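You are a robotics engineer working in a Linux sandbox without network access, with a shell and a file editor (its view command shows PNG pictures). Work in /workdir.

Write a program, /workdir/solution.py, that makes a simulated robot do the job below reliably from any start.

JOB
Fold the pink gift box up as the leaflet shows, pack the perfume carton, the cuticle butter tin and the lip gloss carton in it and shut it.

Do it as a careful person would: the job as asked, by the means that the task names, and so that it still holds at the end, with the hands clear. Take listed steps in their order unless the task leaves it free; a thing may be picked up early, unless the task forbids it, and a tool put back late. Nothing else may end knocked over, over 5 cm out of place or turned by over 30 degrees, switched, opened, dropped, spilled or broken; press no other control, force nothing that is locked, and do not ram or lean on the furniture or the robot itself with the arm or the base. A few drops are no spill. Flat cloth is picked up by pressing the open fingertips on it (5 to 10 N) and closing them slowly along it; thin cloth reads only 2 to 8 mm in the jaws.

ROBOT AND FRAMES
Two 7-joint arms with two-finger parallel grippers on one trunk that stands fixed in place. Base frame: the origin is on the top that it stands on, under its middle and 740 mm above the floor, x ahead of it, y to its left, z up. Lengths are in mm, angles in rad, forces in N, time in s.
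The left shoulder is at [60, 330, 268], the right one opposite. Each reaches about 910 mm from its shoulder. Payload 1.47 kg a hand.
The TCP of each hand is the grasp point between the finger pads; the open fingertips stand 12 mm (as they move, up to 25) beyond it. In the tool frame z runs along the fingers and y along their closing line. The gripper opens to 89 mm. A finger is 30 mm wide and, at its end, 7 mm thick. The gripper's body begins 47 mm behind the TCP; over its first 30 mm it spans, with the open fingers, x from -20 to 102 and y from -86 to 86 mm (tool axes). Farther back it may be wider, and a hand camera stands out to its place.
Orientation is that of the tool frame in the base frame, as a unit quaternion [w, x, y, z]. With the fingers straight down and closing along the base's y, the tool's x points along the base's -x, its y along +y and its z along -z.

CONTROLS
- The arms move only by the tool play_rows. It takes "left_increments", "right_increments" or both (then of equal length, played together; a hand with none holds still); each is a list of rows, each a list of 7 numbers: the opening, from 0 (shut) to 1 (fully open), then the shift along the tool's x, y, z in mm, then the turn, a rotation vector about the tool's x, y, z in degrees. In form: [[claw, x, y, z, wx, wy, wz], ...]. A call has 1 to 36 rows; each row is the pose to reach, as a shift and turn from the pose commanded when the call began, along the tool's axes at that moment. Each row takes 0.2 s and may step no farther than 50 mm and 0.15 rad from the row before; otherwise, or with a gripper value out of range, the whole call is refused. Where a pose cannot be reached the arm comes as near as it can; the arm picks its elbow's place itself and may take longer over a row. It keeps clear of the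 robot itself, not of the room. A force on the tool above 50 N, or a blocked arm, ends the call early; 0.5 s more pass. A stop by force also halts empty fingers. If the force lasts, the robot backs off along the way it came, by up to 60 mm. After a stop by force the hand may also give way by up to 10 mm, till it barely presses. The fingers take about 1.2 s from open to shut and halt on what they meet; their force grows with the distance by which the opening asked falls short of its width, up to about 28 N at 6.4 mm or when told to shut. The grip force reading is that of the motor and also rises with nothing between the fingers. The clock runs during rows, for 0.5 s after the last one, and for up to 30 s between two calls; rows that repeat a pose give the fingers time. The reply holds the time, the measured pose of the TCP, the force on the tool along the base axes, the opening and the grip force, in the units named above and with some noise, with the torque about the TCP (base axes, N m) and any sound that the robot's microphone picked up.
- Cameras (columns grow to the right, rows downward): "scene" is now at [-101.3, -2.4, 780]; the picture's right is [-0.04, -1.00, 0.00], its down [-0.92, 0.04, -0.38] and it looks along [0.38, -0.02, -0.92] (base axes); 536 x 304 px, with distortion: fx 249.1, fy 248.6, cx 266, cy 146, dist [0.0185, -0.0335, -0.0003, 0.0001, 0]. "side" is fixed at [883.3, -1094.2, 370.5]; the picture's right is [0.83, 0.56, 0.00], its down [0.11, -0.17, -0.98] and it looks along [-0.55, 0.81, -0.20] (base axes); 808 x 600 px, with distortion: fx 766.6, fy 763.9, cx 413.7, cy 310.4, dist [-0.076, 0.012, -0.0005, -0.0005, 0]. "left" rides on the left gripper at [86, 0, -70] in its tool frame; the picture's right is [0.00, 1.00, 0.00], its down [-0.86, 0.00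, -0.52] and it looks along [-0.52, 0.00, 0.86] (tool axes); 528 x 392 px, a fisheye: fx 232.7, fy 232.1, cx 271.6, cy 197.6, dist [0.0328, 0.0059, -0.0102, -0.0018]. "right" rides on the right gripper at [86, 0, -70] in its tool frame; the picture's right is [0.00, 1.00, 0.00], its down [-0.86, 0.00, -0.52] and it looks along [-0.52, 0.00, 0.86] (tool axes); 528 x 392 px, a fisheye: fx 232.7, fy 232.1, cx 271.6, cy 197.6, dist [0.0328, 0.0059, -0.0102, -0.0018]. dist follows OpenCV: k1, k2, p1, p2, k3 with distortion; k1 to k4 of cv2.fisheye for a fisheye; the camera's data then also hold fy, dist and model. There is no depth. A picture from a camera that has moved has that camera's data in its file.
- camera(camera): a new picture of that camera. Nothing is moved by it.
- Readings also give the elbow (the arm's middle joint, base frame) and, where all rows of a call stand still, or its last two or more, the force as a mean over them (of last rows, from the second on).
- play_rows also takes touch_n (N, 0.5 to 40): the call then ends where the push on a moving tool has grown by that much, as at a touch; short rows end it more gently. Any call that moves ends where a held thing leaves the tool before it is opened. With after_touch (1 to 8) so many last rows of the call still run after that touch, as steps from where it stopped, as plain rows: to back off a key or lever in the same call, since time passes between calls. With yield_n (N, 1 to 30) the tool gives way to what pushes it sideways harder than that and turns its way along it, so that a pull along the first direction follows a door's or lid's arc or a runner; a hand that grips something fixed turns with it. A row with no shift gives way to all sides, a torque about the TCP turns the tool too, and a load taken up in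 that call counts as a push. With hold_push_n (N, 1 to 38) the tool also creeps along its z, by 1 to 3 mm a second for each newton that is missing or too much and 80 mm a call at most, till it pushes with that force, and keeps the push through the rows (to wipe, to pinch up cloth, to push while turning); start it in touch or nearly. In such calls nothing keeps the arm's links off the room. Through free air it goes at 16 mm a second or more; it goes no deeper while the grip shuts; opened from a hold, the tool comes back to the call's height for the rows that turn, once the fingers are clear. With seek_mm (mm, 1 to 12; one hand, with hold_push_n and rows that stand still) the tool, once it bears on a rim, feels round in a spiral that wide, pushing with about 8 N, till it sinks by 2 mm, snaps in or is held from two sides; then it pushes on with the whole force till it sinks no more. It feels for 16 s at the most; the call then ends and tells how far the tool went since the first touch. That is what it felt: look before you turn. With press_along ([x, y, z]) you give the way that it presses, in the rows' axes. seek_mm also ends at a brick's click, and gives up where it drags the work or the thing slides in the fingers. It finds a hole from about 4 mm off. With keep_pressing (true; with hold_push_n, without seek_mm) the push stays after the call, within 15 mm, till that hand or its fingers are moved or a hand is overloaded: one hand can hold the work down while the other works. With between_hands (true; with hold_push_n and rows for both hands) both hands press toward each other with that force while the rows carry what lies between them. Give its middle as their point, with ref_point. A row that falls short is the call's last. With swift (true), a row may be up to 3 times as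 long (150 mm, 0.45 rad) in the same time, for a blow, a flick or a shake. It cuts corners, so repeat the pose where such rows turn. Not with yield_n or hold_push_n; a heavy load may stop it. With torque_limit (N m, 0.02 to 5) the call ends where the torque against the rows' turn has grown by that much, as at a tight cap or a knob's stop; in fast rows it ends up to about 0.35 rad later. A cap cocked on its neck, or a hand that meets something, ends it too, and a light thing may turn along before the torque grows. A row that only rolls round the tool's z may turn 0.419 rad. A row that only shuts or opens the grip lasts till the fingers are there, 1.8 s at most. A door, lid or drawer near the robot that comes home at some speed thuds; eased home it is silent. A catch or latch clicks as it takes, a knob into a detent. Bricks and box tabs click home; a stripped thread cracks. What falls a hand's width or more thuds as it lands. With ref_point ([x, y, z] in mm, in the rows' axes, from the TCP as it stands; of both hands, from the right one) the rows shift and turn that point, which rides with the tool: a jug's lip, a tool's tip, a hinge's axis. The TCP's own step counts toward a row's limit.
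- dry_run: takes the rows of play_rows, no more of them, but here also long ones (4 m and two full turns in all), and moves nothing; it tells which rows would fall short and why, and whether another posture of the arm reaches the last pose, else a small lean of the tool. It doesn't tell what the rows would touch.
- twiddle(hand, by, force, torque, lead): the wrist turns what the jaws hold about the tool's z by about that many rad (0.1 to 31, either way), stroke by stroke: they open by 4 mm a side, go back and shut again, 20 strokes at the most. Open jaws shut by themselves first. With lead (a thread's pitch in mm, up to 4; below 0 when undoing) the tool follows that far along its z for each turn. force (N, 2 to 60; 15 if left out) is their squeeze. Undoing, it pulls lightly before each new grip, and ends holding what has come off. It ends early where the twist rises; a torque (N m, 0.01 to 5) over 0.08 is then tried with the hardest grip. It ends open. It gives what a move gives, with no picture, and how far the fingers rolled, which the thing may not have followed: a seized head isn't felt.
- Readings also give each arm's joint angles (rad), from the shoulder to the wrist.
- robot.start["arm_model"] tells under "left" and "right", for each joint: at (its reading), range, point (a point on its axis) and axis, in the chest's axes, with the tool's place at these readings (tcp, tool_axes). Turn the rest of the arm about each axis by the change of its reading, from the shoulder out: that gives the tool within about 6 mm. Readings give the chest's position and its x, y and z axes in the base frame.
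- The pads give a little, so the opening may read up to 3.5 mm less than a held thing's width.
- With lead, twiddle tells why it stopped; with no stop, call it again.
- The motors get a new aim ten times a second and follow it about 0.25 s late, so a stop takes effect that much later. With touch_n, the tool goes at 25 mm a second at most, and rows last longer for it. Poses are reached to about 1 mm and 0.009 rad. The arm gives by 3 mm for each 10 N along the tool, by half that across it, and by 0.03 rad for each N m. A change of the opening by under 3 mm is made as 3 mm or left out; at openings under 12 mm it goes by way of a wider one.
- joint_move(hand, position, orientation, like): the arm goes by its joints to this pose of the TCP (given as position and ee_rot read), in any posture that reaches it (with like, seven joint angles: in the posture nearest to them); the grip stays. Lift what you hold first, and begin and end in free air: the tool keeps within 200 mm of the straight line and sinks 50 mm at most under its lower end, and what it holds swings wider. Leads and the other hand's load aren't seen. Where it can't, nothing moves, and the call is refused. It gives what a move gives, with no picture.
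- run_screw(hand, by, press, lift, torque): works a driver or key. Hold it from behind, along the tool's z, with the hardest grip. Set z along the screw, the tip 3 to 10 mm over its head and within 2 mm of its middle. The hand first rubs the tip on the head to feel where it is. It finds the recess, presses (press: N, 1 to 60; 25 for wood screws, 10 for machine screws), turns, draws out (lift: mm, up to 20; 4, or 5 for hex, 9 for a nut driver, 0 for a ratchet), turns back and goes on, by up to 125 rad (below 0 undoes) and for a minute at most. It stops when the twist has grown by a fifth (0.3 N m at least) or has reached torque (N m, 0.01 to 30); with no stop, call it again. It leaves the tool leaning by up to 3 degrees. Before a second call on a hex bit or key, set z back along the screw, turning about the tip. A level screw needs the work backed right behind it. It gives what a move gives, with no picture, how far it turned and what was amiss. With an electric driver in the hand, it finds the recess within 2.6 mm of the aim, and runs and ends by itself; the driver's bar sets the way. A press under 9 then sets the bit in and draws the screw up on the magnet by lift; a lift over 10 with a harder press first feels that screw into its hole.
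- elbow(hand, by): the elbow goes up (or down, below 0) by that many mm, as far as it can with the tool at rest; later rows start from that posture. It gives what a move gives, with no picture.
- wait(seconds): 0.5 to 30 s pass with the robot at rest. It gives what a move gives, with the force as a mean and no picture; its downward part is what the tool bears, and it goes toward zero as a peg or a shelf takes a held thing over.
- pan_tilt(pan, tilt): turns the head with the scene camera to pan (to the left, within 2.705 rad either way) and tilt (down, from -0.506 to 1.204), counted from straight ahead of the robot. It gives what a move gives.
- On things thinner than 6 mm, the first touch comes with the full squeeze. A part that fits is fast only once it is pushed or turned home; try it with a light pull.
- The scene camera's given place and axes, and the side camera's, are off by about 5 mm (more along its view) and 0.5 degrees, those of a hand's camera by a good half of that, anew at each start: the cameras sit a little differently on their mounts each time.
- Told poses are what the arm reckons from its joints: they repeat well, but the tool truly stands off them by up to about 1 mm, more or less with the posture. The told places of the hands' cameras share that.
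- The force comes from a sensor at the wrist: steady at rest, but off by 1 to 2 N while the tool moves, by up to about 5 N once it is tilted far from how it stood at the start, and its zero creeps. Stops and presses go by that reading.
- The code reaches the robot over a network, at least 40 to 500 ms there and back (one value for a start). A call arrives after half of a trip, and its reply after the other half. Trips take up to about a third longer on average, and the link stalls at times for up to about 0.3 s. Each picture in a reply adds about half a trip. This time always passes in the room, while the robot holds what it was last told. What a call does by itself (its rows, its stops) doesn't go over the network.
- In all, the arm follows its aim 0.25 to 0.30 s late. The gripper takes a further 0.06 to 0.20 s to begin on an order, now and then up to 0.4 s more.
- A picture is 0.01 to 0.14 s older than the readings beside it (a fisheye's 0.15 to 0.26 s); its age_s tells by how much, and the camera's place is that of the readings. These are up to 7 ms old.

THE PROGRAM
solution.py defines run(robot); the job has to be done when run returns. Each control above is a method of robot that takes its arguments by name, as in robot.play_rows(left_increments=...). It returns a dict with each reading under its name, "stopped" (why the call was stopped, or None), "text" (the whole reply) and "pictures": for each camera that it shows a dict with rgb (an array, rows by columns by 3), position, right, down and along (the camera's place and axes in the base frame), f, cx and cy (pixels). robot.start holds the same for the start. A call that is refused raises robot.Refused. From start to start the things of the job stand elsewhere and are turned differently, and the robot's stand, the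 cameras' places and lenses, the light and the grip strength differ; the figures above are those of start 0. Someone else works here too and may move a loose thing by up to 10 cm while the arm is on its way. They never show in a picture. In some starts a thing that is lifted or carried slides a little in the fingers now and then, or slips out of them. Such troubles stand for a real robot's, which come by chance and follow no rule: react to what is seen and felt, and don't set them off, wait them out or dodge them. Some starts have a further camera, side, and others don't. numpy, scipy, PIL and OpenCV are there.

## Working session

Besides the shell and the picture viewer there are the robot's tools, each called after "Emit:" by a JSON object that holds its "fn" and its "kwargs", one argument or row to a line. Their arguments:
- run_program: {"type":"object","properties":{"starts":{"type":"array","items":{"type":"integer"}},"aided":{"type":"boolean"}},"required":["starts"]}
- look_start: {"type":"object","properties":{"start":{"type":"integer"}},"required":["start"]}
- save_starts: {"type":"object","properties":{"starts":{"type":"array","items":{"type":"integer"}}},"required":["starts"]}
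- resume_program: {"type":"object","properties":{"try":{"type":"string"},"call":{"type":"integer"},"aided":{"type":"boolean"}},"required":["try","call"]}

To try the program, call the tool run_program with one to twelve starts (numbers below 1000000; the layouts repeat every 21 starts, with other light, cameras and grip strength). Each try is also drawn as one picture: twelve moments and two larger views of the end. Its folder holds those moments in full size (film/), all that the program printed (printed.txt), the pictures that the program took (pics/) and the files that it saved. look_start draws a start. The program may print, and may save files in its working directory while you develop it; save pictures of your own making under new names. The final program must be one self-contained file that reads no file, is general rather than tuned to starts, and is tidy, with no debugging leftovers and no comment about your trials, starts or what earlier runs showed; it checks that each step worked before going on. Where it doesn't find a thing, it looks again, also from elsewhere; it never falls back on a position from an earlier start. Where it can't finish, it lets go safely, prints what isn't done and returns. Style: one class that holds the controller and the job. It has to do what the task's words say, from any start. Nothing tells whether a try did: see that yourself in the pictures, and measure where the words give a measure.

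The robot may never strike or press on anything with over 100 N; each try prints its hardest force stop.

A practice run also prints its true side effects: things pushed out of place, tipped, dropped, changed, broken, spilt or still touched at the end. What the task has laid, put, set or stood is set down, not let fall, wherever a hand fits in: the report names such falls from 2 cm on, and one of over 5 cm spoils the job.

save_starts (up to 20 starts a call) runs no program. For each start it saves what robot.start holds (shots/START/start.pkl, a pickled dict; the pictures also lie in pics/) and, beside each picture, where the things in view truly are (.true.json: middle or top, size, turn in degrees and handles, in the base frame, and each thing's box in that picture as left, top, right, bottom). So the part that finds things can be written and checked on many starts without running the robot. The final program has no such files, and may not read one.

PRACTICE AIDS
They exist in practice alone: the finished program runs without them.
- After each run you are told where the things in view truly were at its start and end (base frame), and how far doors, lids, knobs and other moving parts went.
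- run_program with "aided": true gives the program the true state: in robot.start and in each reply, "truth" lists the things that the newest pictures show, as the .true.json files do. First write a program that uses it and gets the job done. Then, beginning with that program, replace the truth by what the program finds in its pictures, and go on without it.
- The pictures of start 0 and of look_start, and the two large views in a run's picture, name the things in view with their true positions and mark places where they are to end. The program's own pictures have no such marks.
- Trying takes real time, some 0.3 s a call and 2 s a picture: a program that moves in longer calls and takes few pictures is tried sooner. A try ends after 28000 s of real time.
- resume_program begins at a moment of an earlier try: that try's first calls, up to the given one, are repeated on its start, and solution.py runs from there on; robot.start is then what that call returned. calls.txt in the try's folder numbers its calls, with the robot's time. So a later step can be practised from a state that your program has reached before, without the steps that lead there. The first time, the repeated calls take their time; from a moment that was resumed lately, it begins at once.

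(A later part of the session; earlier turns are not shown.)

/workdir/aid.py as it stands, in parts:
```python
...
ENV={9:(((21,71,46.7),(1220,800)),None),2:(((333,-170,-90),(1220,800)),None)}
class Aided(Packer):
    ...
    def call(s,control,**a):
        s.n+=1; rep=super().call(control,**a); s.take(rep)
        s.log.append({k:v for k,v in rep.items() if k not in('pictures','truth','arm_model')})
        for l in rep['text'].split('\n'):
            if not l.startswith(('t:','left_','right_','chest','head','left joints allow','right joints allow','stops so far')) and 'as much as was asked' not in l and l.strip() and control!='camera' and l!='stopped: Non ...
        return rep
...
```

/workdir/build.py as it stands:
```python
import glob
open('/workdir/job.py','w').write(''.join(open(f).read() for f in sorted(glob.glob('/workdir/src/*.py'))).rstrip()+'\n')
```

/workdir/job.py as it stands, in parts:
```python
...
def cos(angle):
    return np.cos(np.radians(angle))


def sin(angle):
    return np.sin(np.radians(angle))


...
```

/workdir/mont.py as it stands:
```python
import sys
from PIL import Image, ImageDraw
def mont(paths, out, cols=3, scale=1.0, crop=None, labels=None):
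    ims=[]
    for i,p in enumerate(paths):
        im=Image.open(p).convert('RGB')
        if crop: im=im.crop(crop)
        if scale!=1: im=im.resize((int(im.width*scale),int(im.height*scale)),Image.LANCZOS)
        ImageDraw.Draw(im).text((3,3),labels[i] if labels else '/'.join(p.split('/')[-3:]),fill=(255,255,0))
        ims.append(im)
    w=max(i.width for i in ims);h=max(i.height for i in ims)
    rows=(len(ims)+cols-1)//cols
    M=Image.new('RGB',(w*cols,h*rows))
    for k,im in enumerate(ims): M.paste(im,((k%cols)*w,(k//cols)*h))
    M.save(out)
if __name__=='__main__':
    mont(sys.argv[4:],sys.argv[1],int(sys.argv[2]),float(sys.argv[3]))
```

```bash
cd /workdir && cat src/a_base.py src/b_move.py
```

```text
"""Folds the pink gift box, packs the three presents and shuts the lid.

Box frame: u runs along the floor's long side, v from the front wall to the lid, z up. Lengths are in mm and
angles in degrees. Every step is a set of hand poses in that frame; a planner picks the hands and the place on
the table where the step can be done, and the box is looked at before and after it.
"""
import itertools
import re
from collections import namedtuple

import cv2
import numpy as np
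from scipy.spatial.transform import Rotation

Pose = namedtuple('Pose', 'p R o')  # TCP position, tool axes, opening

X, Y, Z = np.eye(3)
HANDS = ('left', 'right')
OTHER = {'left': 'right', 'right': 'left'}
SHOULDER = {'left': np.array([60., 330, 268]), 'right': np.array([60., -330, 268])}
UPPER_ARM, FOREARM, WRIST_BACK, WRIST_ASIDE = 297.7, 351.2, 247., 76.
OPEN = 88.7
CARD = 3.
LEAFLET = (420., 193., 265.)  # width, depth and height of the leaning board
TRAY = (240., 130.)

# Balls (x, y, z, radius) round the camera post.
POST = np.array([(0, 0, 25, 52), (60, 0, 100, 32), (0, 0, 100, 40), (-85, 0, 100, 40)]
                + [(15 - .23 * z, 0, z, 30) for z in range(160, 800, 55)], float)


def _panels():
    """Panels of the blank, parents first: name -> (parent, point on the crease, way out from it, outline)."""
    def span(u, v0, v1):
        return [(-u, v0), (u, v0), (u, v1), (-u, v1)]
    panels = {
        'floor': (None, (0, 0), (0, 0), span(93.3, -54, 54)),
        'front': ('floor', (0, -54), (0, -1), [(-90, -54), (-90, -117), (-10, -117), (-7, -110), (0, -107),
                                               (7, -110), (10, -117), (90, -117), (90, -54)]),
        'back': ('floor', (0, 54), (0, 1), span(90, 54, 117)),
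        'lid': ('back', (0, 117), (0, 1), span(82, 117, 221.4)),
        'tuck': ('lid', (0, 221.4), (0, 1), span(82, 221.4, 278)),
    }
    ear = [(90, 57), (139, 57), (139, 98), (120, 113), (90, 113)]
    sides = {
        'front ear': ('front', 90, [(u, -v) for u, v in ear]),
        'back ear': ('back', 90, ear),
        'outer': ('floor', 93.3, [(93.3, -54), (156.3, -54), (156.3, 54), (93.3, 54)]),
        'top': ('outer', 156.3, [(156.3, -51), (163.3, -51), (163.3, 51), (156.3, 51)]),
        'inner': ('top', 163.3, [(163.3, -51), (225, -48), (225, 48), (163.3, 51)]),
        'wing': ('lid', 82, [(82, 120), (103, 128), (124, 148), (139, 175), (139, 198), (82, 217)]),
    }
    for side in (1, -1):
        for name, (parent, crease, outline) in sides.items():
            parent = (parent, side) if parent in sides else parent
            panels[name, side] = (parent, (side * crease, 0), (side, 0), [(side * u, v) for u, v in outline])
    return panels


PANELS = _panels()


class Failed(Exception):
    """The job cannot go on."""


class Blocked(Exception):
    """A move did not get where it was meant to."""


def unit(v):
    v = np.asarray(v, float)
    return v / np.maximum(np.linalg.norm(v, axis=-1, keepdims=True), 1e-9)


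def dot(a, b):
    return np.sum(a * b, axis=-1)


def wrap(angle):
    return (angle + 180) % 360 - 180


def heading(v):
    return np.degrees(np.arctan2(v[..., 1], v[..., 0]))


def cos(angle):
    return np.cos(np.radians(angle))


def sin(angle):
    return np.sin(np.radians(angle))


def turn(axis, angle):
    return Rotation.from_rotvec(np.multiply.outer(np.radians(angle), unit(axis))).as_matrix()


def shortfall(value, wanted, scale):
    """Cost that grows as a clearance falls below what is wanted."""
    return (np.maximum(wanted - value, 0) / scale) ** 2


def aim(camera, lean=(0, 0)):
    """Axes of a tool that points down with its camera toward `camera`, its rear end leaning toward u and v."""
    z = -unit([np.tan(np.radians(lean[0])), np.tan(np.radians(lean[1])), 1])
    x = np.array([camera[0], camera[1], 0.])
    x = unit(x - z * (x @ z))
    return np.column_stack([x, np.cross(z, x), z])


def reach(opening):
    """How far the fingertips stand beyond the TCP."""
    return np.sqrt(55 ** 2 - (opening / 2 - 8.9) ** 2) - 29.7


def tip_at(point, R, opening=0., x=0., y=0.):
    """Pose that brings the spot (x, y) of the fingertips' plane to `point`."""
    return Pose(np.asarray(point, float) - R @ [x, y, reach(opening)], R, opening)


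def shifted(pose, by):
    return pose._replace(p=pose.p + by)


def placed(pose, place):
    """A pose of the box frame in the base frame, for one place (x, y, yaw) of the box or for many."""
    place = np.asarray(place, float)
    B = turn(Z, place[..., 2])
    return Pose(B @ pose.p + place * [1, 1, 0], B @ pose.R, pose.o)


def spread(points, place):
    """Points of the box frame in the base frame, for one place of the box or for many."""
    place = np.asarray(place, float)
    return points @ np.swapaxes(turn(Z, place[..., 2]), -1, -2) + (place * [1, 1, 0])[..., None, :]


def panel_frames(folds):
    """Turn and shift that take each panel from the flat blank to its place at these crease angles."""
    frames = {None: (np.eye(3), np.zeros(3))}
    for name, (parent, crease, out, _) in PANELS.items():
        R, t = frames[parent]
        angle = folds.get(name, 0)
        if angle:
            hinge, fold = np.array([*crease, CARD / 2]), turn(np.cross([*out, 0], Z), angle)
            R, t = R @ fold, t + R @ (hinge - fold @ hinge)
        frames[name] = (R, t)
    return frames


def box_points(folds):
    """Corners, edge middles and middles of all panels."""
    points = []
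    for name, (R, t) in panel_frames(folds).items():
        if name:
            corners = np.array([(u, v, CARD / 2) for u, v in PANELS[name][3]])
            points.append(np.vstack([corners, (corners + np.roll(corners, 1, 0)) / 2, corners.mean(0)]) @ R.T + t)
    points = np.vstack(points)
    return points[np.unique(np.round(points / 18), axis=0, return_index=True)[1]]


class Packer:
    def __init__(self, robot):
        self.robot = robot
        self.reading = robot.start
        self.goal = {hand: self.measured(hand) for hand in HANDS}
        self.busy = set()  # hands that hold something
        self.folds = dict.fromkeys(PANELS, 0.)
        self.place = self.table = self.leaflet = self.tray = None

    # ---- Moving the hands

    def measured(self, hand):
        w, x, y, z = self.reading[hand + '_ee_rot']
        return Pose(np.array(self.reading[hand + '_position']), Rotation.from_quat([x, y, z, w]).as_matrix(),
                    min(self.reading[hand + '_opening'], OPEN))

    def force(self, hand):
        return np.array(self.reading[hand + '_wrist_force'])

    def call(self, control, **arguments):
        try:
            reply = getattr(self.robot, control)(**arguments)
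        except self.robot.Refused as refusal:
            raise Blocked(str(refusal))
        if 'left_position' in reply:
            self.reading = reply
        return reply

    def wait(self, seconds):
        self.call('wait', seconds=seconds)

    def move(self, hand, *poses, step=40., rest=0, carrying=False, **options):
        """Go through poses of the base frame. Returns why the move stopped early, or None."""
        rows, last = [], self.goal[hand]
        for pose in poses:
            swing = Rotation.from_matrix(last.R.T @ pose.R).as_rotvec()
            count = int(np.ceil(max(np.linalg.norm(pose.p - last.p) / step, np.linalg.norm(swing) / .13, 1e-3)))
            rows += [Pose(last.p + (pose.p - last.p) * part, last.R @ Rotation.from_rotvec(swing * part).as_matrix(),
                          pose.o) for part in np.arange(1, count + 1) / count]
            last = pose
        rows += [last] * rest
        while rows:
            stopped, done = self.play(hand, rows[:36], options)
            if stopped and (carrying or 'held thing' not in stopped):
                return stopped
            rows = rows[done:]
        return None

    def play(self, hand, rows, options):
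        """Play one call's rows and keep track of the pose that the arm is then commanded to."""
        start = self.goal[hand]
        increments = [[row.o / OPEN, *start.R.T @ (row.p - start.p),
                       *np.degrees(Rotation.from_matrix(start.R.T @ row.R).as_rotvec())] for row in rows]
        reply = self.call('play_rows', **{hand + '_increments': np.array(increments).tolist()}, **options)
        stopped, now = reply['stopped'], self.measured(hand)
        short = 'out of reach' in reply['text']
        touched = bool(stopped) and 'as much as was asked' in stopped
        row = re.match(r'stopped in row (\d+)', stopped or '')
        if touched and row and 'hold_push_n' not in options:
            before, after = ([start] + rows)[int(row[1]) - 1:int(row[1]) + 1]
            way = unit(after.p - before.p)
            self.goal[hand] = after._replace(p=before.p + way * ((now.p - before.p) @ way))
        elif stopped or short:
            self.goal[hand] = now._replace(o=rows[int(row[1]) - 1].o if row else rows[-1].o)
        else:
            self.goal[hand] = rows[-1]._replace(p=now.p) if 'hold_push_n' in options else rows[-1]
        if short or stopped and not touched and 'held thing' not in stopped:
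            raise Blocked(stopped or f'the {hand} hand fell short')
        return stopped, int(row[1]) if row else len(rows)

    def settle(self, hand):
        """In free air the commanded pose is taken to be the measured one, so that small errors do not add up."""
        self.goal[hand] = self.measured(hand)._replace(o=self.goal[hand].o)

    def grip(self, hand, opening):
        self.move(hand, self.goal[hand]._replace(o=opening), rest=1)

    def follow(self, hand, poses, **options):
        """Go through poses of the box frame."""
        return self.move(hand, *(placed(pose, self.place) for pose in poses), **options)

    def touch(self, hand, way, force=2.5):
        """Move slowly by `way` until the hand touches something."""
        if not self.move(hand, shifted(self.goal[hand], way), step=1.5, touch_n=force):
            raise Blocked(f'the {hand} hand found nothing to touch')

    def give(self, hand):
        """Matrix that turns a force on the tool into the distance by which the arm gives."""
        out = unit((self.goal[hand].p - SHOULDER[hand]) * [1, 1, 0])
        axes = np.column_stack([out, np.cross(Z, out), Z])
        return axes @ np.linalg.inv([[1.9, 0, -1], [0, 1.9, 0], [-1, 0, 2.8]]) @ axes.T

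    def load(self, hand, wanted, zero):
        """Press on what the hand touches until the force on it is `wanted` more than `zero`."""
        for _ in range(3):
            missing = wanted + zero - self.force(hand)
            if np.linalg.norm(missing) < 2:
                break
            self.move(hand, shifted(self.goal[hand], -.85 * self.give(hand) @ missing), step=4, rest=1)

    def press(self, hand, force):
        """Come down on what is under the fingertips and keep pressing on it."""
        self.touch(hand, -Z * 18)
        way = unit(-self.give(hand) @ Z)
        self.busy.add(hand)
        self.move(hand, self.goal[hand], rest=10, hold_push_n=float(force * -way[2]), keep_pressing=True,
                  press_along=(self.goal[hand].R.T @ way).tolist())

    def withdraw(self, hand, distance=75.):
        """Draw the hand back along its fingers."""
        pose = self.goal[hand]
        self.move(hand, shifted(pose, -pose.R[:, 2] * distance), rest=1)
        self.settle(hand)
        self.busy.discard(hand)

    def travel(self, hand, pose, then=()):
        """Go through free air to a pose of the base frame.

        The other hand, if it is free, first makes room for that way and for the poses that follow.
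        """
        other = OTHER[hand]
        if other not in self.busy:
            needed = self.route(hand, pose, alone=True)[0] + list(then)
            balls = self.posture(hand, self.stack(needed))[0]
            if self.gap(balls, self.posture(other, self.measured(other))[0]).min() < 55:
                self.stand_aside(other, needed)
        self.fly(hand, *self.route(hand, pose))

    def fly(self, hand, route, cost):
        self.note('plan', 'route', hand, float(cost))
        if cost > 40:
            raise Blocked(f'there is no free way for the {hand} hand')
        self.move(hand, *route, step=45, rest=1)
        self.settle(hand)
        if np.linalg.norm(self.goal[hand].p - route[-1].p) > .7:
            self.move(hand, route[-1], rest=1)
            self.settle(hand)
```

```bash
cd /workdir && cat src/c_plan.py src/e_job.py aid.py solution.py
```

```text
    # ---- Planning

    @staticmethod
    def posture(hand, pose):
        """Balls (x, y, z, radius) round an arm with its elbow up, the wrist's roll, and how strained it is."""
        p, R, shoulder = pose.p, pose.R, SHOULDER[hand]
        along = R[..., 2]
        hub = p - along * WRIST_BACK
        level = unit(np.cross(along, np.cross(Z, hub - shoulder)))
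        aside = level
        for _ in range(8):
            wrist = hub - aside * WRIST_ASIDE
            distance = np.linalg.norm(wrist - shoulder, axis=-1, keepdims=True)
            line = (wrist - shoulder) / distance
            left = unit(np.cross(Z, line))
            ahead = np.clip((distance ** 2 + UPPER_ARM ** 2 - FOREARM ** 2) / (2 * distance), -UPPER_ARM, UPPER_ARM)
            elbow = shoulder + line * ahead + np.cross(line, left) * np.sqrt(UPPER_ARM ** 2 - ahead ** 2)
            fore = unit(wrist - elbow)
            bend = fore - along * dot(fore, along)[..., None]
            aside = unit(aside + unit(bend + .12 * level) * np.sign(dot(bend, level) + .12)[..., None])
        pivot, upper = np.cross(aside, along), unit(elbow - shoulder)
        roll = np.degrees(np.arctan2(dot(np.cross(aside, R[..., 0]), -along), dot(aside, R[..., 0])))
        distance = distance[..., 0]
        strain = (shortfall(-distance, -600, 25) + shortfall(distance, 190, 20) + shortfall(-abs(roll), -140, 12)
                  + shortfall(dot(pivot, left), .6, .25) + shortfall(dot(bend, level), .3, .25)
                  + shortfall(np.linalg.norm((wrist - shoulder)[..., :2], axis=-1), 150, 25)
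                  + shortfall(-abs(heading(line)), -135, 15))
        half = pose.o / 2
        tool = [(0, s * y, z, r) for s in (1, -1) for y, z, r in
                ((half + 4, 10, 16), (half + 6, -16, 19), (28 + .7 * half, -52, 25), (17, -82, 38), (17, -125, 40))]
        tool = np.array(tool + [(-42, 0, -101, 26), (92, 0, -82, 26), (55, 0, -125, 18),
                                (0, 0, -170, 44), (0, 0, -212, 45), (0, 0, -250, 45)], float)
        links = [(wrist, 46), ((wrist + hub) / 2, 44), (wrist + 60 * pivot, 42), (wrist - 70 * fore + 55 * pivot, 40)]
        links += [(elbow + fore * d, 48) for d in (80, 145, 210, 280)]
        links += [(elbow, 65), (elbow - 70 * left, 58), (elbow - 60 * left + 70 * fore, 52)]
        links += [(shoulder + upper * d, 55) for d in (110, 175, 240)]
        links += [(shoulder - 70 * left, 50), (shoulder - 60 * left + 80 * upper, 46)]
        links += [(0 * p + shoulder - Z * d, 58) for d in (0, 70, 140, 210)]
        centres = np.concatenate([p[..., None, :] + tool[:, :3] @ np.swapaxes(R, -1, -2),
                                  np.stack([centre for centre, _ in links], -2)], -2)
        radii = np.r_[tool[:, 3], [radius for _, radius in links]]
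        return np.concatenate([centres, np.broadcast_to(radii[:, None], centres.shape[:-1] + (1,))], -1), roll, strain

    @staticmethod
    def gap(a, b):
        """Least distance between two sets of balls."""
        ca, cb = a[..., :3], b[..., :3]
        squared = dot(ca, ca)[..., None] + dot(cb, cb)[..., None, :] - 2 * ca @ np.swapaxes(cb, -1, -2)
        return (np.sqrt(np.maximum(squared, 0)) - a[..., 3:] - b[..., None, :, 3]).min((-1, -2))

    @staticmethod
    def local(points, place):
        """Points of the base frame in the frame of a thing at (x, y, yaw)."""
        return (points - [place[0], place[1], 0]) @ turn(Z, place[2])

    def margins(self, points):
        """How far points are from the table's front edge, and from its other edges, where walls may stand."""
        place, (length, depth) = self.table
        q = self.local(points, place)
        return q[..., 1] + depth / 2, np.minimum(length / 2 - abs(q[..., 0]), depth / 2 - q[..., 1])

    def off_leaflet(self, points):
        width, depth, height = LEAFLET
        q = self.local(points, self.leaflet)
        slope = unit([0, depth, height])
        up = np.clip(q @ slope, 0, np.hypot(depth, height))
        nearest = np.clip(q[..., :1], -width / 2, width / 2) * X + up[..., None] * slope
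        under = (q @ np.cross(X, slope) < 0) & (q[..., 1] < depth + 60)
        return np.where(under, abs(q[..., 0]) - width / 2, np.linalg.norm(q - nearest, axis=-1))

    def off_tray(self, points):
        beyond = abs(self.local(points, self.tray)) - [TRAY[0] / 2, TRAY[1] / 2, 24]
        return np.linalg.norm(np.maximum(beyond, 0), axis=-1) + np.minimum(beyond[..., :2].max(-1), 0) * (
            beyond[..., 2] < 0)

    def arm_cost(self, hand, pose, tray=True):
        """Cost of the strain on an arm and of its nearness to the room, and the balls round it."""
        balls, _, strain = self.posture(hand, pose)
        centres, radii = balls[..., :-4, :3], balls[..., :-4, 3]
        cost = (strain + shortfall((self.margins(centres)[1] - radii).min(-1), 10, 15)
                + shortfall((self.off_leaflet(centres) - radii).min(-1), 35, 15)
                + shortfall(self.gap(balls[..., :-4, :], POST), 25, 12)
                + shortfall(self.gap(balls[..., :16, :], balls[..., -7:, :]), 25, 12))
        if tray and self.tray is not None:
            cost = cost + shortfall((self.off_tray(centres) - radii).min(-1), 15, 8)
        return cost, balls

    def box_cost(self, points, feet, places):
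        """Cost of having the box at these places. `feet` are its points that have to be over the table."""
        world = spread(points, places)
        standing = world[..., points[:, 2] > 8, :]
        cost = (shortfall(np.minimum(*self.margins(spread(feet, places))).min(-1), 22, 8)
                + shortfall(self.margins(world)[1].min(-1), 15, 10)
                + shortfall(self.off_leaflet(world).min(-1), 25, 12))
        if self.tray is not None:
            cost = cost + shortfall(self.off_tray(world).min(-1), 22, 10)
        if standing.size:
            columns = [(*SHOULDER[hand][:2], z, 62) for hand in HANDS for z in (30, 100, 170, 240)]
            balls = np.concatenate([standing, 0 * standing[..., :1]], -1)
            cost = cost + shortfall(self.gap(balls, np.vstack([POST[:7], columns])), 15, 15)
        return cost

    @staticmethod
    def stack(poses):
        return Pose(np.array([pose.p for pose in poses]), np.array([pose.R for pose in poses]),
                    max(pose.o for pose in poses))

    def route(self, hand, target, alone=False):
        """The safest of some ways that rise, swing round the arm's own axis and come down, and its cost."""
        start, shoulder = self.goal[hand], SHOULDER[hand]
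        ends = []
        for pose in (start, target):
            axis = np.cross(-Z, pose.R[:, 2])
            tilt = unit(axis) * np.arctan2(np.linalg.norm(axis), -pose.R[2, 2])
            bearing = heading(pose.p - shoulder)
            roll = wrap(heading(Rotation.from_rotvec(-tilt).apply(pose.R[:, 0])) - bearing)
            ends.append(np.array([np.linalg.norm((pose.p - shoulder)[:2]), bearing, roll, *tilt]))
        joint = np.degrees(self.reading[hand + '_joint angles'][6]) * (1 if hand == 'left' else -1)
        ends[0][2] += 360 * round((joint - ends[0][2]) / 360)
        ends[1][2] += 360 * round((self.posture(hand, target)[1] - ends[1][2]) / 360)
        card = None if self.place is None else spread(box_points(self.folds), self.place)
        other = self.posture(OTHER[hand], self.measured(OTHER[hand]))[0]
        best = (None, np.inf)
        for height, radius in itertools.product((0, 140, 220, 290, 360), (None, 300, 420)):
            low, high = max(start.p[2], height), max(target.p[2], height)
            swing = []
            for part in np.linspace(0, 1, 11):
                out, bearing, roll, *tilt = ends[0] + (ends[1] - ends[0]) * part
                out += (radius - out) * min(1, 4 * part, 4 - 4 * part) if radius else 0
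                swing.append(Pose(shoulder * [1, 1, 0] + [out * cos(bearing), out * sin(bearing), low + (high - low) * part],
                                  Rotation.from_rotvec(tilt).as_matrix() @ aim((cos(bearing + roll), sin(bearing + roll))),
                                  target.o if part or hand in self.busy else start.o))
            way = [swing[0]._replace(p=(start.p + swing[0].p) / 2), *swing,
                   target._replace(p=(target.p + swing[-1].p) / 2), target]
            cost, balls = self.arm_cost(hand, self.stack(way))
            cost[2:-3] += shortfall((balls[2:-3, :16, 2] - balls[2:-3, :16, 3]).min(-1), 45, 10)
            if card is not None:
                cost[2:-3] += shortfall(self.gap(balls[2:-3], np.c_[card, np.full(len(card), 10)]), 25, 10)
            if not alone:
                cost = cost + shortfall(self.gap(balls, other), 30, 15)
            cost = cost.max() + cost.mean() + height / 4000 + .05 * bool(radius)
            if cost < best[1]:
                best = (way, cost)
        return best

    def stand_aside(self, hand, poses):
        """Park a hand where it is clear of the room and of the other arm at these poses."""
        other = self.posture(OTHER[hand], self.stack(poses))[0].reshape(-1, 4)
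        spots = [Pose(SHOULDER[hand] * [1, 1, 0] + [out * cos(bearing), out * sin(bearing), z],
                      aim((cos(bearing), sin(bearing))), self.goal[hand].o)
                 for bearing in range(-105, 106, 15) for out in (280, 350, 420) for z in (290, 360)]
        cost, balls = self.arm_cost(hand, self.stack(spots))
        cost = cost + shortfall(self.gap(balls, other), 90, 40)
        cost = cost + np.linalg.norm(self.stack(spots).p - self.goal[hand].p, axis=-1) / 2000
        routes = [(*self.route(hand, spots[k]), cost[k]) for k in np.argsort(cost)[:4]]
        self.fly(hand, *min(routes, key=lambda route: route[1] + route[2])[:2])

    def places(self, turning):
        """Places on the table that the box might be moved to, beginning with the one that it has."""
        yaws = np.arange(-180, 180, 15.) if turning else [self.place[2]]
        grid = np.array(list(itertools.product(np.arange(60, 620, 25.), np.arange(-500, 501, 25.), yaws)))
        return np.vstack([self.place, grid[np.minimum(*self.margins(grid * [1, 1, 0])) > 60]])

    def plan(self, ways, shapes=(), feet=(), turning=True, stay=.6):
        """Choose a way of doing a step, its hands and a place for the box.

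        A way has the poses of the hand that works and of the one that holds (or None), in the box frame. `shapes`
        are crease angles that the box goes through. Returns the way, the working hand, the place and the way there.
        """
        now = box_points(self.folds)
        points = np.vstack([now] + [box_points({**self.folds, **shape}) for shape in shapes])
        floor = np.array([(u, v, 0) for u in (-75, 75) for v in (-40, 40)], float)
        places = self.places(turning)
        effort = (stay + np.linalg.norm(places[:, :2] - self.place[:2], axis=1) / 600
                  + abs(wrap(places[:, 2] - self.place[2])) / 200)
        effort[0] = 0
        base = self.box_cost(points, floor, places) + effort
        keep = base < max(base[0], 6) + 1e-6
        places, base = places[keep], base[keep]
        found = []
        for way, hand in itertools.product(ways, HANDS):
            cost, alive = base.copy(), np.arange(len(places))
            jobs = [(OTHER[hand], way['hold'])] if way.get('hold') else []
            work = way['work']
            jobs += [(hand, work[k]) for k in sorted(set(np.linspace(0, len(work) - 1, 6).round().astype(int)))]
            low = [pose.p + pose.R[:, 2] * 20 for _, pose in jobs if pose.p[2] < 45]
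            if low:
                cost += shortfall(np.minimum(*self.margins(spread(np.array(low), places))).min(-1), 25, 8)
            worst, holder = np.zeros(len(places)), None
            for mover, pose in jobs:
                limit = max(5, cost[0] + worst[0]) if alive[0] == 0 else 5
                live = cost[alive] + worst[alive] <= max(min(limit, 12), (cost + worst)[alive].min()) + 1e-6
                alive, holder = alive[live], None if holder is None else holder[live]
                extra, balls = self.arm_cost(mover, placed(pose, places[alive]))
                if mover != hand:
                    holder = balls
                    cost[alive] += extra
                    continue
                if holder is not None:
                    extra = extra + shortfall(np.minimum(self.gap(balls[:, 13:], holder),
                                                         self.gap(balls, holder[:, 13:])), 30, 14)
                worst[alive] = np.maximum(worst[alive], extra)
            total = (cost + worst)[alive]
            found += [(total[k], way, hand, places[alive[k]]) for k in np.argsort(total)[:40]]
        found.sort(key=lambda option: option[0])
        best, carries = (np.inf,), {}
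        for cost, way, hand, place in found[:150]:
            if cost >= best[0]:
                break
            if tuple(place) not in carries:
                carries[tuple(place)] = self.carry_plan(place, now, floor) if (place != self.place).any() else (0, None)
            extra, carry = carries[tuple(place)]
            if cost + extra < best[0]:
                best = (cost + extra, way, hand, place, carry)
        return best

    def carry_plan(self, place, points, floor):
        """Cheapest way of sliding the box to `place`: its cost, and the hand, its hold and the places on the way."""
        flat = self.folds['front'] < 60
        holds = [tip_at((u, v, CARD), aim(camera), OPEN) for u, v in ((0, 60), (0, 0), (0, 130), (-50, 60), (50, 60))
                 for camera in (X, Y, -X, -Y)] if flat else \
                [tip_at((u, -55, 34), aim(camera), 30.) for u in (-35, 35) for camera in (X, -X)]
        parts = np.linspace(0, 1, 11)[:, None]
        bows = [(0, 0)] + [(size * cos(a), size * sin(a)) for size in (50, 110) for a in range(0, 360, 60)]
        change = np.r_[place[:2] - self.place[:2], wrap(place[2] - self.place[2])]
        paths = np.array([self.place + change * parts + np.array([*bow, 0]) * np.sin(np.pi * parts) for bow in bows])
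        cost = self.box_cost(points, floor, paths.reshape(-1, 3)).reshape(len(paths), -1)
        cost = np.maximum(cost - np.maximum(cost[:, :1], cost[:, -1:]), 0).max(1) + np.linalg.norm(bows, axis=1) / 500
        best = (np.inf, None)
        for k in np.argsort(cost)[:3]:
            for hand, hold in itertools.product(HANDS, holds):
                poses = placed(hold, paths[k])
                wound = abs(np.diff(self.posture(hand, poses)[1])).max() > 120
                total = cost[k] + self.arm_cost(hand, poses)[0].max() + 50 * wound
                if flat:
                    total += np.linalg.norm(hold.p[:2] - [0, 60]) / 300
                if total < best[0]:
                    best = (total, (hand, hold, paths[k]))
        return best

    # ---- Ways of touching the card

    @staticmethod
    def at_edge(hinge, out, radius, angle, lag=0., lean=0., kink=0.):
        """Shut fingers with their narrow side behind a flap's edge, and their tips `lag` past that edge."""
        out = np.array([*out, 0.])
        edge = np.array([*hinge, CARD / 2]) + radius * (out * cos(angle) + Z * sin(angle))
        slope = min(lean, 90 - angle - kink)
        point = edge - lag * (out * sin(slope) + Z * cos(slope)) + (out * sin(angle) - Z * cos(angle)) * CARD / 2
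        point[2] = max(point[2], 2.5 + 30 * sin(lean))
        return tip_at(point, aim(out, out * lean), x=-15)

    def behind(self, panel, spot, R, folds):
        """Shut fingers against the outer face of a panel, at a spot (u, v) of the flat blank."""
        turned, shift = panel_frames({**self.folds, **folds})[panel]
        normal = np.clip(-4 * R.T @ turned[:, 2], -1, 1)
        return tip_at(turned @ [*spot, 0] + shift, R, x=-15 * normal[0], y=-11 * normal[1])

    def prepare(self, ways, shapes=(), **options):
        """Bring the box to a place where one of the ways can be done. Returns that way and the working hand."""
        for attempt in range(8):
            cost, way, hand, place, carry = self.plan(ways, shapes, stay=.6 + .4 * attempt, **options)
            self.note('plan', cost, hand, place, way.get('tag'))
            if carry is None:
                return way, hand
            self.carry(*carry)
            self.look()
        raise Blocked('the box does not come to a place where the hands can work on it')

    def carry(self, hand, hold, path):
        """Slide the box along a path of places: by its front wall, or by pressing on it while it is flat."""
        above = shifted(hold, Z * 50)
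        self.travel(hand, placed(above, path[0]), [placed(hold, place) for place in path])
        if self.folds['front'] < 60:
            self.drag(hand, hold, path)
            return
        self.follow(hand, [hold], step=25, rest=1)
        self.grip(hand, 0)
        self.busy.add(hand)
        self.move(hand, *(placed(hold._replace(o=0), place) for place in path[1:]), step=20, rest=1)
        self.place = path[-1]
        self.grip(hand, hold.o)
        self.withdraw(hand, 50)

    def drag(self, hand, hold, path):
        """The flat blank follows the fingertips by about two thirds of their way."""
        way = (path[-1] - path[0]) * [1, 1, 0]
        way = unit(way) * min(np.linalg.norm(way), 110)
        start = shifted(placed(hold, path[0]), -way / 4)
        self.move(hand, shifted(start, Z * 10), rest=1)
        zero = self.force(hand)
        self.touch(hand, -Z * 18)
        self.load(hand, Z * 16, zero)
        self.move(hand, shifted(self.goal[hand], way * 1.5), step=12, rest=1)
        self.place = self.place + way
        self.withdraw(hand, 50)

    def hold_down(self, hand, pose, force=25):
        self.travel(hand, placed(shifted(pose, Z * 75), self.place), [placed(pose, self.place)])
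        self.follow(hand, [shifted(pose, Z * 14)], rest=1)
        self.press(hand, force)

    def let_up(self, hand):
        self.move(hand, shifted(self.measured(hand)._replace(o=self.goal[hand].o), Z * 75), step=25, rest=1)
        self.settle(hand)
        self.busy.discard(hand)

    def lift_edge(self, hand, hinge, out, radius, top, push):
        """Raise a flat flap by friction: push on its edge and swing the fingertip up round its crease.

        Returns whether the flap is still felt at the top of the swing.
        """
        outward = turn(Z, self.place[2]) @ [*out, 0]
        self.follow(hand, [shifted(self.at_edge(hinge, out, radius + 7, 0), Z * 3)], rest=2)
        zero = self.force(hand)
        self.touch(hand, -Z * 12, 2)
        level, give = self.goal[hand], self.give(hand)
        wanted = outward * (push + 1) + Z * 3
        self.move(hand, shifted(level, -outward * 7 - Z * .5), shifted(level, -outward * 7 - .7 * give @ wanted),
                  step=5, rest=1)
        self.load(hand, wanted, zero)
        start = shifted(self.goal[hand], give @ (Z * 3 + outward * push))
        rays = [outward * cos(angle) + Z * sin(angle) for angle in np.linspace(0, top, 7)[1:]]
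        self.move(hand, *(shifted(start, (ray - outward) * radius - give @ ray * push) for ray in rays), rest=2)
        return (self.force(hand) - zero) @ outward > 2.5

    # ---- The steps of the leaflet

    def fold_front(self):
        ways = []
        for side, camera in itertools.product((1, -1), (X, -X)):
            sweep = [self.at_edge((-side * 30, -54), -Y[:2], 61, angle, 15) for angle in range(14, 151, 8)]
            flick = self.at_edge((side * 50, -54), -Y[:2], 70, 0)
            ways.append(dict(side=side, sweep=sweep, work=[flick, sweep[0], sweep[9], sweep[-1]], tag=(side, camera),
                             hold=tip_at((side * 58, 22, CARD), aim(camera, (side * 22, 8)))))
        way, hand = self.prepare(ways, [{'front': 90}], turning=False)
        self.hold_down(OTHER[hand], way['hold'])
        self.travel(hand, placed(shifted(way['work'][0], Z * 50), self.place))
        lifted = self.lift_edge(hand, (way['side'] * 50, -54), -Y[:2], 63, 42, 11)
        self.note('flick', lifted)
        self.wait(1)
        clear = shifted(self.at_edge((way['side'] * 50, -54), -Y[:2], 78, 0), Z * 3)
        sweep = way['sweep']
        self.follow(hand, [shifted(clear, Z * 35), clear, shifted(sweep[0], -Y * 14), *sweep], rest=1)
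        self.note('pushed')
        self.wait(8)
        self.follow(hand, [*sweep[:8:-1], shifted(sweep[9], -Y * 25), shifted(sweep[9], -Y * 25 + Z * 50)])
        self.let_up(OTHER[hand])
        self.folds.update(front=86)

    def lift_tuck(self):
        ways = [dict(u=u, work=[self.at_edge((u, 221.4), Y[:2], 63, angle) for angle in (0, 50)], tag=(u, camera, lean),
                     hold=tip_at((u, 168, CARD), aim(camera, (lean, -18))))
                for u in (-45, 45) for camera in (X, -X, -Y) for lean in (-15, 15)]
        way, hand = self.prepare(ways)
        self.hold_down(OTHER[hand], way['hold'])
        self.travel(hand, placed(shifted(way['work'][0], Z * 50), self.place))
        lifted = self.lift_edge(hand, (way['u'], 221.4), Y[:2], 56.6, 52, 11)
        self.note('flick', lifted)
        self.wait(3)
        self.follow(hand, [shifted(way['work'][1], Y * 35), shifted(way['work'][1], Y * 35 + Z * 30)])
        self.let_up(OTHER[hand])
        self.folds.update(tuck=25)

    def fold_back(self):
        ways = []
        for side in (1, -1):
            hinge = (side * 55, 54)
            sweep = [self.at_edge(hinge, Y[:2], 218, angle, 16, np.interp(angle, (20, 70), (25, 0)), 22)
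                     for angle in range(6, 139, 6)]
            sweep += [self.at_edge(hinge, Y[:2], radius, angle) for radius, angle in
                      ((165, 133), (100, 131), (45, 131), (45, 138))]
            away = self.at_edge(hinge, Y[:2], 130, 22)
            ways.append(dict(work=[shifted(sweep[0], Y * 16), *sweep], away=[away, shifted(away, Z * 40)], tag=side,
                             hold=tip_at((side * 155, 0, CARD), aim(side * X, (side * 25, 0)), OPEN)))
        way, hand = self.prepare(ways, [{'back': 45}, {'back': 90}, {'back': 135}])
        self.hold_down(OTHER[hand], way['hold'], 22)
        self.travel(hand, placed(shifted(way['work'][0], Z * 50), self.place))
        for k in range(0, len(way['work']), 4):
            self.follow(hand, way['work'][k:k + 4], step=25)
            self.note('back', k)
        self.wait(8)
        self.follow(hand, way['away'], step=20)
        self.let_up(OTHER[hand])
        self.folds.update(back=78)

    @staticmethod
    def middle_hold(side):
        return tip_at((-side * 26, -3, CARD), aim((-side, -1), (-side * 6, -5)))

    def fold_ear(self, side, wall):
        """Turn an ear in, past square, so that it springs back to nearly square. `wall` is -1 in front, 1 behind."""
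        ear = ('back ear' if wall > 0 else 'front ear', side)
        spot = (side * 121, wall * (90 if wall > 0 else 80))
        sweep = [self.behind(ear, spot, aim(side * X, (side * (np.interp(angle, (60, 110), (42, 33)) if wall > 0 else 24),
                                                       -wall * np.interp(angle, (50, 110), (0, 18)))), {ear: angle})
                 for angle in np.linspace(self.folds[ear] - 15, 152, 13)]
        entry = shifted(sweep[0], -sweep[0].R[:, 2] * 70)
        back = [pose for pose in sweep[::-1] if side * (pose.p + pose.R[:, 2] * 25)[0] < 118][:6]
        way, hand = self.prepare([dict(work=[entry, *sweep], hold=self.middle_hold(side))])
        self.hold_down(OTHER[hand], way['hold'])
        self.travel(hand, placed(entry, self.place))
        for k in range(0, 13, 4):
            self.follow(hand, sweep[k:k + 4], step=20)
            self.note('ear', k)
        self.wait(8)
        self.follow(hand, back, step=20)
        self.withdraw(hand, 70)
        self.let_up(OTHER[hand])
        self.folds[ear] = 82

    def raise_side(self, side):
        out, hinge = side * X[:2], (side * 93.3, 0)
        sweep = [self.at_edge(hinge, out, 124, angle, 14, 0, 25) for angle in range(26, 111, 7)]
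        flick = self.at_edge(hinge, out, 139, 0)
        way, hand = self.prepare([dict(work=[flick, *sweep], hold=self.middle_hold(side))], [{('outer', side): 60}])
        self.hold_down(OTHER[hand], way['hold'])
        self.travel(hand, placed(shifted(flick, Z * 50), self.place))
        lifted = self.lift_edge(hand, (side * 160, 0), out, 65, 38, 8)
        self.note('flick', lifted)
        for k in range(0, 13, 3):
            self.follow(hand, sweep[k:k + 3], step=20)
            self.note('side', k)
        self.wait(8)
        self.follow(hand, [shifted(sweep[-1], side * X * 110 + Z * 20)], step=20)
        self.let_up(OTHER[hand])
        self.folds.update({('outer', side): 50, ('top', side): 12, ('inner', side): 12})

    def roll_side(self, side):
        """One finger rolls the inner wall over and down while the other backs the outer wall; then they squeeze."""
        keys = ((190, 100, 20, 62), (140, 114, 20, 62), (82, 112, 20, 62), (55, 95, 20, 62), (42, 67, 20, 62),
                (43, 54, 15, 56), (47, 41, 10, 50), (54, 32, 7, 42), (62.5, 25, 4, 33), (73, 21, 2, 22), (84.8, 20, 0, 10))
        ways = []
        for camera in (-Y, Y):
            work = []
            for u, z, lean, opening in keys:
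                R = aim(camera, (side * lean, 0))
                work.append(tip_at((side * u, 0, z), R, opening, y=-np.sign(side * R[0, 1]) * opening / 2))
            ways.append(dict(work=work, hold=self.middle_hold(side)))
        way, hand = self.prepare(ways[:1])
        self.hold_down(OTHER[hand], way['hold'])
        self.travel(hand, placed(shifted(way['work'][0], Z * 30), self.place))
        for k, pose in enumerate(way['work']):
            self.follow(hand, [pose], step=12, rest=1)
            self.note('roll', k)
        self.grip(hand, 0)
        self.note('shut')
        self.grip(hand, 30)
        self.withdraw(hand, 70)
        self.let_up(OTHER[hand])
        self.folds.update({('outer', side): 90, ('top', side): 90, ('inner', side): 90})
import sys,pickle,time,traceback; sys.path.insert(0,'/workdir')
from job import *
import job
np.set_printoptions(precision=1,suppress=True,linewidth=220)
NAMES={'front wall':'front','back wall':'back','lid':'lid','tuck flap':'tuck'}
for sn,s in (('right',1),('left',-1)):
    for a,b in (('front ear','front ear'),('back ear','back ear'),('outer wall','outer'),('wall top','top'),('inner wall','inner'),('lid wing','wing')): NAMES[sn+' '+a]=(b,s)
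def short(k): return k if isinstance(k,str) else ''.join(w[0] for w in k[0].split())+'+-'[k[1]<0]
ENV={9:(((21,71,46.7),(1220,800)),None),2:(((333,-170,-90),(1220,800)),None)}
class Aided(Packer):
    """practice wrapper: logs the truth"""
    quiet=False
    def __init__(s,robot):
        super().__init__(robot); s.true={}; s.tf={}; s.fresh={}; s.log=[]; s.n=0; s.take(robot.start); s.sounds=[]
    def take(s,rep):
        tr=rep.get('truth') or []
        if isinstance(tr,dict): tr=tr.get('things',[])
        s.fresh={}
        for t in tr:
            n=t['name'].replace('pink gift box ',''); s.true[n]=t
            if n in NAMES: s.tf[NAMES[n]]=s.fresh[NAMES[n]]=t['now']
    def call(s,control,**a):
        s.n+=1; rep=super().call(control,**a); s.take(rep)
        s.log.append({k:v for k,v in rep.items() if k not in('pictures','truth','arm_model')})
        for l in rep['text'].split('\n'):
            if not l.startswith(('t:','left_','right_','chest','head','left joints allow','right joints allow','stops so far')) and 'as much as was asked' not in l and l.strip() and control!='camera' and l!='stopped: None': print('   !',s.n,l[:170])
        return rep
    def tplace(s):
        b=s.true['pink gift box']; return np.array([*b['centre'][:2],b['yaw']],float)
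    def note(s,*a):
        if a[0]=='plan' and a[1]=='route' and a[3]<1.5: return
        if a[0]=='plan': print(f'#{s.n}',*[round(x,2) if isinstance(x,float) else x for x in a]); return
        if s.quiet: return
        print(f'#{s.n}',*a,'|',' '.join(f'{short(k)}={v:.0f}' for k,v in s.fresh.items() if abs(v)>2.5),'|',*[f'{h[0]}{np.round(s.local(s.force(h)+[*s.place[:2],0],s.place))}' for h in HANDS],s.tplace(),s.true['pink gift box']['tilt'])
    def save(s,name): pickle.dump({k:getattr(s,k) for k in ('place','folds','table','leaflet','tray','goal','true','tf','n')},open(f'/workdir/v/{name}.pkl','wb')); print('SAVED',name,'at call',s.n)
    def restore(s,name):
        for k,v in pickle.load(open(f'/workdir/v/{name}.pkl','rb')).items(): setattr(s,k,v)
class Truth(Aided):
    def survey(s,k):
        for pan in (2.2,-1.0,0): s.call('pan_tilt',pan=pan,tilt=1.2); s.call('camera',camera='scene')
        s.table=(np.array(ENV[k][0][0]),ENV[k][0][1]); L=s.true['gift box leaflet']; y=L['yaw']
        s.leaflet=np.array([L['centre'][0]+96.5*sin(y),L['centre'][1]-96.5*cos(y),y]); T=s.true['present tray']
        s.tray=np.array([*T['centre'][:2],T['yaw']+90]); s.place=s.tplace(); print(s.leaflet,s.tray)
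    def look(s,cams=('scene','side')):
        for c in cams: s.call('camera',camera=c); s.folds.update(s.fresh)
        s.place=s.tplace(); print(f'#{s.n} look',s.place,' '.join(f'{short(k)}={v:.0f}' for k,v in s.folds.items() if abs(v)>2.5))
def main(cls):
    def deco(f):
        def run(robot):
            d=cls(robot)
            try: f(d)
            except (Blocked,Failed) as e: print('BLOCKED',d.n,e,[np.round(d.reading[h+'_joint angles'],2).tolist() for h in HANDS]); print(''.join(traceback.format_exc().split('\n')[3:12:2])[:600])
            pickle.dump(d.log,open('log.pkl','wb'))
        return run
    return deco
import sys; sys.path.insert(0,'/workdir')
from aid import *
@main(Truth)
def run(d):
    d.survey(9); d.look()
    plan=d.plan; d.plan=lambda *a,**k: plan(*a,**{**k,'stay':50})
    d.fold_front(); d.plan=plan; d.look(); d.save('s9a')
    d.lift_tuck(); d.look(); d.save('s9b')
    d.fold_back(); d.look(); d.save('s9c')
```

```bash
cd /workdir && python - <<'E'
import re
s=open('aid.py').read()
s=s.replace("""        for pan in (2.2,-1.0,0): s.call('pan_tilt',pan=pan,tilt=1.2); s.call('camera',camera='scene')
        s.table=(np.array(ENV[k][0][0]),ENV[k][0][1]); L=s.true['gift box leaflet']; y=L['yaw']
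        s.leaflet=np.array([L['centre'][0]+96.5*sin(y),L['centre'][1]-96.5*cos(y),y]); T=s.true['present tray']
""","""        s.table=(np.array(ENV[k][0][0]),ENV[k][0][1]); s.leaflet=np.array(ENV[k][1],float); T=s.true['present tray']
""")
s=s.replace("ENV={9:(((21,71,46.7),(1220,800)),None),2:(((333,-170,-90),(1220,800)),None)}","ENV={9:(((21,71,46.7),(1220,800)),(-65,35,47)),2:(((333,-170,-90),(1220,800)),(395.7,-145.3,-94))}")
open('aid.py','w').write(s)
E
python build.py; cat offline.py; python mont.py v/a.png 3 1 runs/030_start9/pics/002_scene.png runs/030_start9/pics/004_scene.png runs/030_start9/pics/006_scene.png; cat topv.py
```

```text
from aid import *
from lay import truth
class R: pass
def make(k):
    r=R(); r.start=pickle.load(open(f'shots/{k}/start.pkl','rb')); d=Truth(r); T=truth(k)
    d.table=(np.array(ENV[k][0][0]),ENV[k][0][1]); L=T['gift box leaflet']; y=L['yaw']
    d.leaflet=np.array([L['centre'][0]+96.5*sin(y),L['centre'][1]-96.5*cos(y),y]); t=T['present tray']; d.tray=np.array([*t['centre'][:2],t['yaw']+90])
    b=T['pink gift box']; d.place=np.array([*b['centre'][:2],b['yaw']]); return d
class Stop(Exception): pass
def plans(d):
    def prep(ways,shapes=(),**o):
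        t=time.time(); c,way,hand,place,carry=d.plan(ways,shapes,**o); print('  ',round(c,2),hand,place,way.get('tag'),carry and carry[0],round(time.time()-t,1),'s'); d.place=place; raise Stop
    d.prepare=prep
    def go(f,*a,**after):
        print(f.__name__,a,end='')
        try: f(*a)
        except Stop: pass
    go(d.fold_front); d.folds['front']=86
    go(d.lift_tuck); d.folds['tuck']=25
    go(d.fold_back); d.folds['back']=78
    for s in (1,-1):
        for w in (-1,1): go(d.fold_ear,s,w); d.folds['back ear' if w>0 else 'front ear',s]=82
        go(d.raise_side,s); d.folds['outer',s]=50
        go(d.roll_side,s); d.folds.update({(n,s):90 for n in('outer','top','inner')})
if __name__=='__main__': plans(make(2))
import sys,cv2,numpy as np
from cam import *
def top(c,s=0.4,X=(-500,800),Y=(-850,850)):
    A,B=np.meshgrid(np.arange(Y[1],Y[0],-1/s),np.arange(X[1],X[0],-1/s))
    P=np.stack([B,A,0*A],-1); uv=project(c,P).astype(np.float32)
    D=P-c['position']; bad=(D@c['along'])/np.linalg.norm(D,axis=-1)<0.55
    im=cv2.remap(c['rgb'],uv[...,0],uv[...,1],cv2.INTER_LINEAR); im[bad]=0
    im=im[:,:,::-1].copy()
    for x in range(-400,801,200):
        for y in range(-800,801,200): cv2.circle(im,(int((Y[1]-y)*s),int((X[1]-x)*s)),2 if x or y else 4,(0,255,255),-1)
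    return im
if __name__=='__main__':
    ims=[]
    for k in sys.argv[1:]:
        im=top(load(f'shots/{k}/pics/000_scene.png'),0.3); cv2.putText(im,k,(5,20),0,.7,(255,255,255),2); ims.append(im)
    while len(ims)%3: ims.append(ims[0]*0)
    cv2.imwrite('v/a.png',np.vstack([np.hstack(ims[i:i+3]) for i in range(0,len(ims),3)]))
```

Emit:
{"fn": "run_program", "kwargs": {
  "starts": [9],
  "aided": true
}}

```text
start 9: the program ran to its end; ended at 26 s after 11 calls; force stops 1, the hardest at 50 N; side effects: gift is still touched; gift back is still touched; picture: runs/031_start9/film.png
truly, at the start (base frame, mm): pink gift box middle [184.0, -114.0, 2.0], turned 56.0 degrees; perfume carton middle [505.0, 158.0, 13.0], turned -65.0 degrees; pink gift box inside top [181.0, -111.0, 3.0], turned 56.0 degrees; cuticle butter tin middle [432.0, 125.0, 13.0], turned -65.0 degrees; lip gloss carton middle [569.0, 187.0, 13.0], turned -65.0 degrees; pink gift box right front ear middle [318.0, -66.0, 2.0], turned to -0.0 degrees (shut 90.0, open 0.0); present tray middle [496.0, 154.0, 5.0], turned -65.0 degrees; pink gift box front wall middle [255.0, -161.0, 2.0], turned to 0.0 degrees (shut 90.0, open 0.0); pink gift box right outer wall middle [254.0, -10.0, 2.0], turned to -0.0 degrees (shut 90.0, open 0.0); pink gift box right wall top middle [273.0, 19.0, 2.0], turned to 0.0 degrees (shut 90.0, open 0.0); pink gift box right inner wall middle [292.0, 48.0, 2.0], turned to 0.0 degrees (shut 90.0, open 0.0); pink gift box left front ear middle [191.0, -255.0, 2.0], turned to -0.0 degrees (shut 90.0, open 0.0); pink gift box right back ear middle [178.0, 28.0, 2.0], turned to 0.0 degrees (shut 90.0, open 0.0); pink gift box back wall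 middle [113.0, -66.0, 2.0], turned to -0.0 degrees (shut 90.0, open 0.0); pink gift box left outer wall middle [115.0, -218.0, 2.0], turned to -0.0 degrees (shut 90.0, open 0.0)
truly, at the end (base frame, mm): pink gift box middle [184.0, -110.0, 2.0], turned 56.0 degrees; perfume carton middle [505.0, 158.0, 13.0], turned -65.0 degrees; pink gift box inside top [181.0, -108.0, 3.0], turned 56.0 degrees; cuticle butter tin middle [432.0, 125.0, 13.0], turned -65.0 degrees; lip gloss carton middle [569.0, 187.0, 13.0], turned -65.0 degrees; pink gift box back wall middle [113.0, -63.0, 2.0], turned to 0.0 degrees (shut 90.0, open 0.0); pink gift box left back ear middle [51.0, -158.0, 2.0], turned to 0.2 degrees (shut 90.0, open 0.0); pink gift box left outer wall middle [115.0, -214.0, 2.0], turned to 0.1 degrees (shut 90.0, open 0.0); pink gift box lid middle [43.0, -16.0, 2.0], turned to 0.0 degrees (shut 90.0, open 0.0); pink gift box front wall middle [255.0, -158.0, 2.0], turned to 0.0 degrees (shut 90.0, open 0.0); pink gift box right back ear middle [177.0, 31.0, 2.0], turned to 0.0 degrees (shut 90.0, open 0.0); pink gift box left lid wing middle [-15.0, -104.0, 2.0], turned to 0.1 degrees (shut 90.0, open 0.0); pink gift box left wall top middle [95.0, -243.0, 2.0], turned to 0.0 degrees (shut 90.0, open 0.0); pink gift box right outer wall middle [254.0, -7.0, 2.0], turned to 0.2 degrees (shut 90.0, open 0.0); pink gift box left front ear middle [191.0, -252.0, 2.0], turned to 0.0 degrees (shut 90.0, open 0.0); pink gift box right lid wing middle [102.0, 71.0, 2.0], turned to -0.0 degrees (shut 90.0, open 0.0)
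truly, parts that move: pink gift box right front ear turns from 90 (shut) to 0 (open) degrees: -0 at the start, -0 to -0 on the way, -0 at the end; pink gift box front wall turns from 90 (shut) to 0 (open) degrees: 0 at the start, 0 to 0 on the way, 0 at the end; pink gift box right outer wall turns from 90 (shut) to 0 (open) degrees: -0 at the start, -0 to 0.2 on the way, 0.2 at the end; pink gift box right wall top turns from 90 (shut) to 0 (open) degrees: 0 at the start, 0 to 0 on the way, 0 at the end; pink gift box right inner wall turns from 90 (shut) to 0 (open) degrees: 0 at the start, 0 to 0 on the way, 0 at the end; pink gift box left front ear turns from 90 (shut) to 0 (open) degrees: -0 at the start, -0 to -0 on the way, 0 at the end; pink gift box right back ear turns from 90 (shut) to 0 (open) degrees: 0 at the start, 0 to 0 on the way, 0 at the end; pink gift box back wall turns from 90 (shut) to 0 (open) degrees: -0 at the start, -0 to -0 on the way, 0 at the end
[-65.  35.  47.] [496. 154.  25.]
#2 look [ 184. -114.   56.] 
#2 plan 52.12 right [260. 300.  56.] (1, array([1., 0., 0.]))
#2 plan route left 5.59
#3 plan route right 14.23
   ! 11 stopped in row 3 (right hand): the force on the tool passed its limit at 50 N (the readings are from after the stop); the commanded pose is now the measured one
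BLOCKED 11 stopped in row 3 (right hand): the force on the tool passed its limit at 50 N (the readings are from after the stop); the commanded pose is now the measured one [[-0.1, -0.2, 0.32, 1.87, 0.06, 1.47, -0.06], [0.9, -0.23, 0.48, 3.04, 0.34, 0.33, 1.65]]
         ~^^^    d.fold_front(); d.plan=plan; d.look(); d.save('s9a')  File "/workdir/job.py", line 637, in fold_front                ~~~~~~~~~~~~^^^^^^^^^^^^^^^^^^^^^^^^^^^^^^^^^^^^^^    self.carry(*carry)
```

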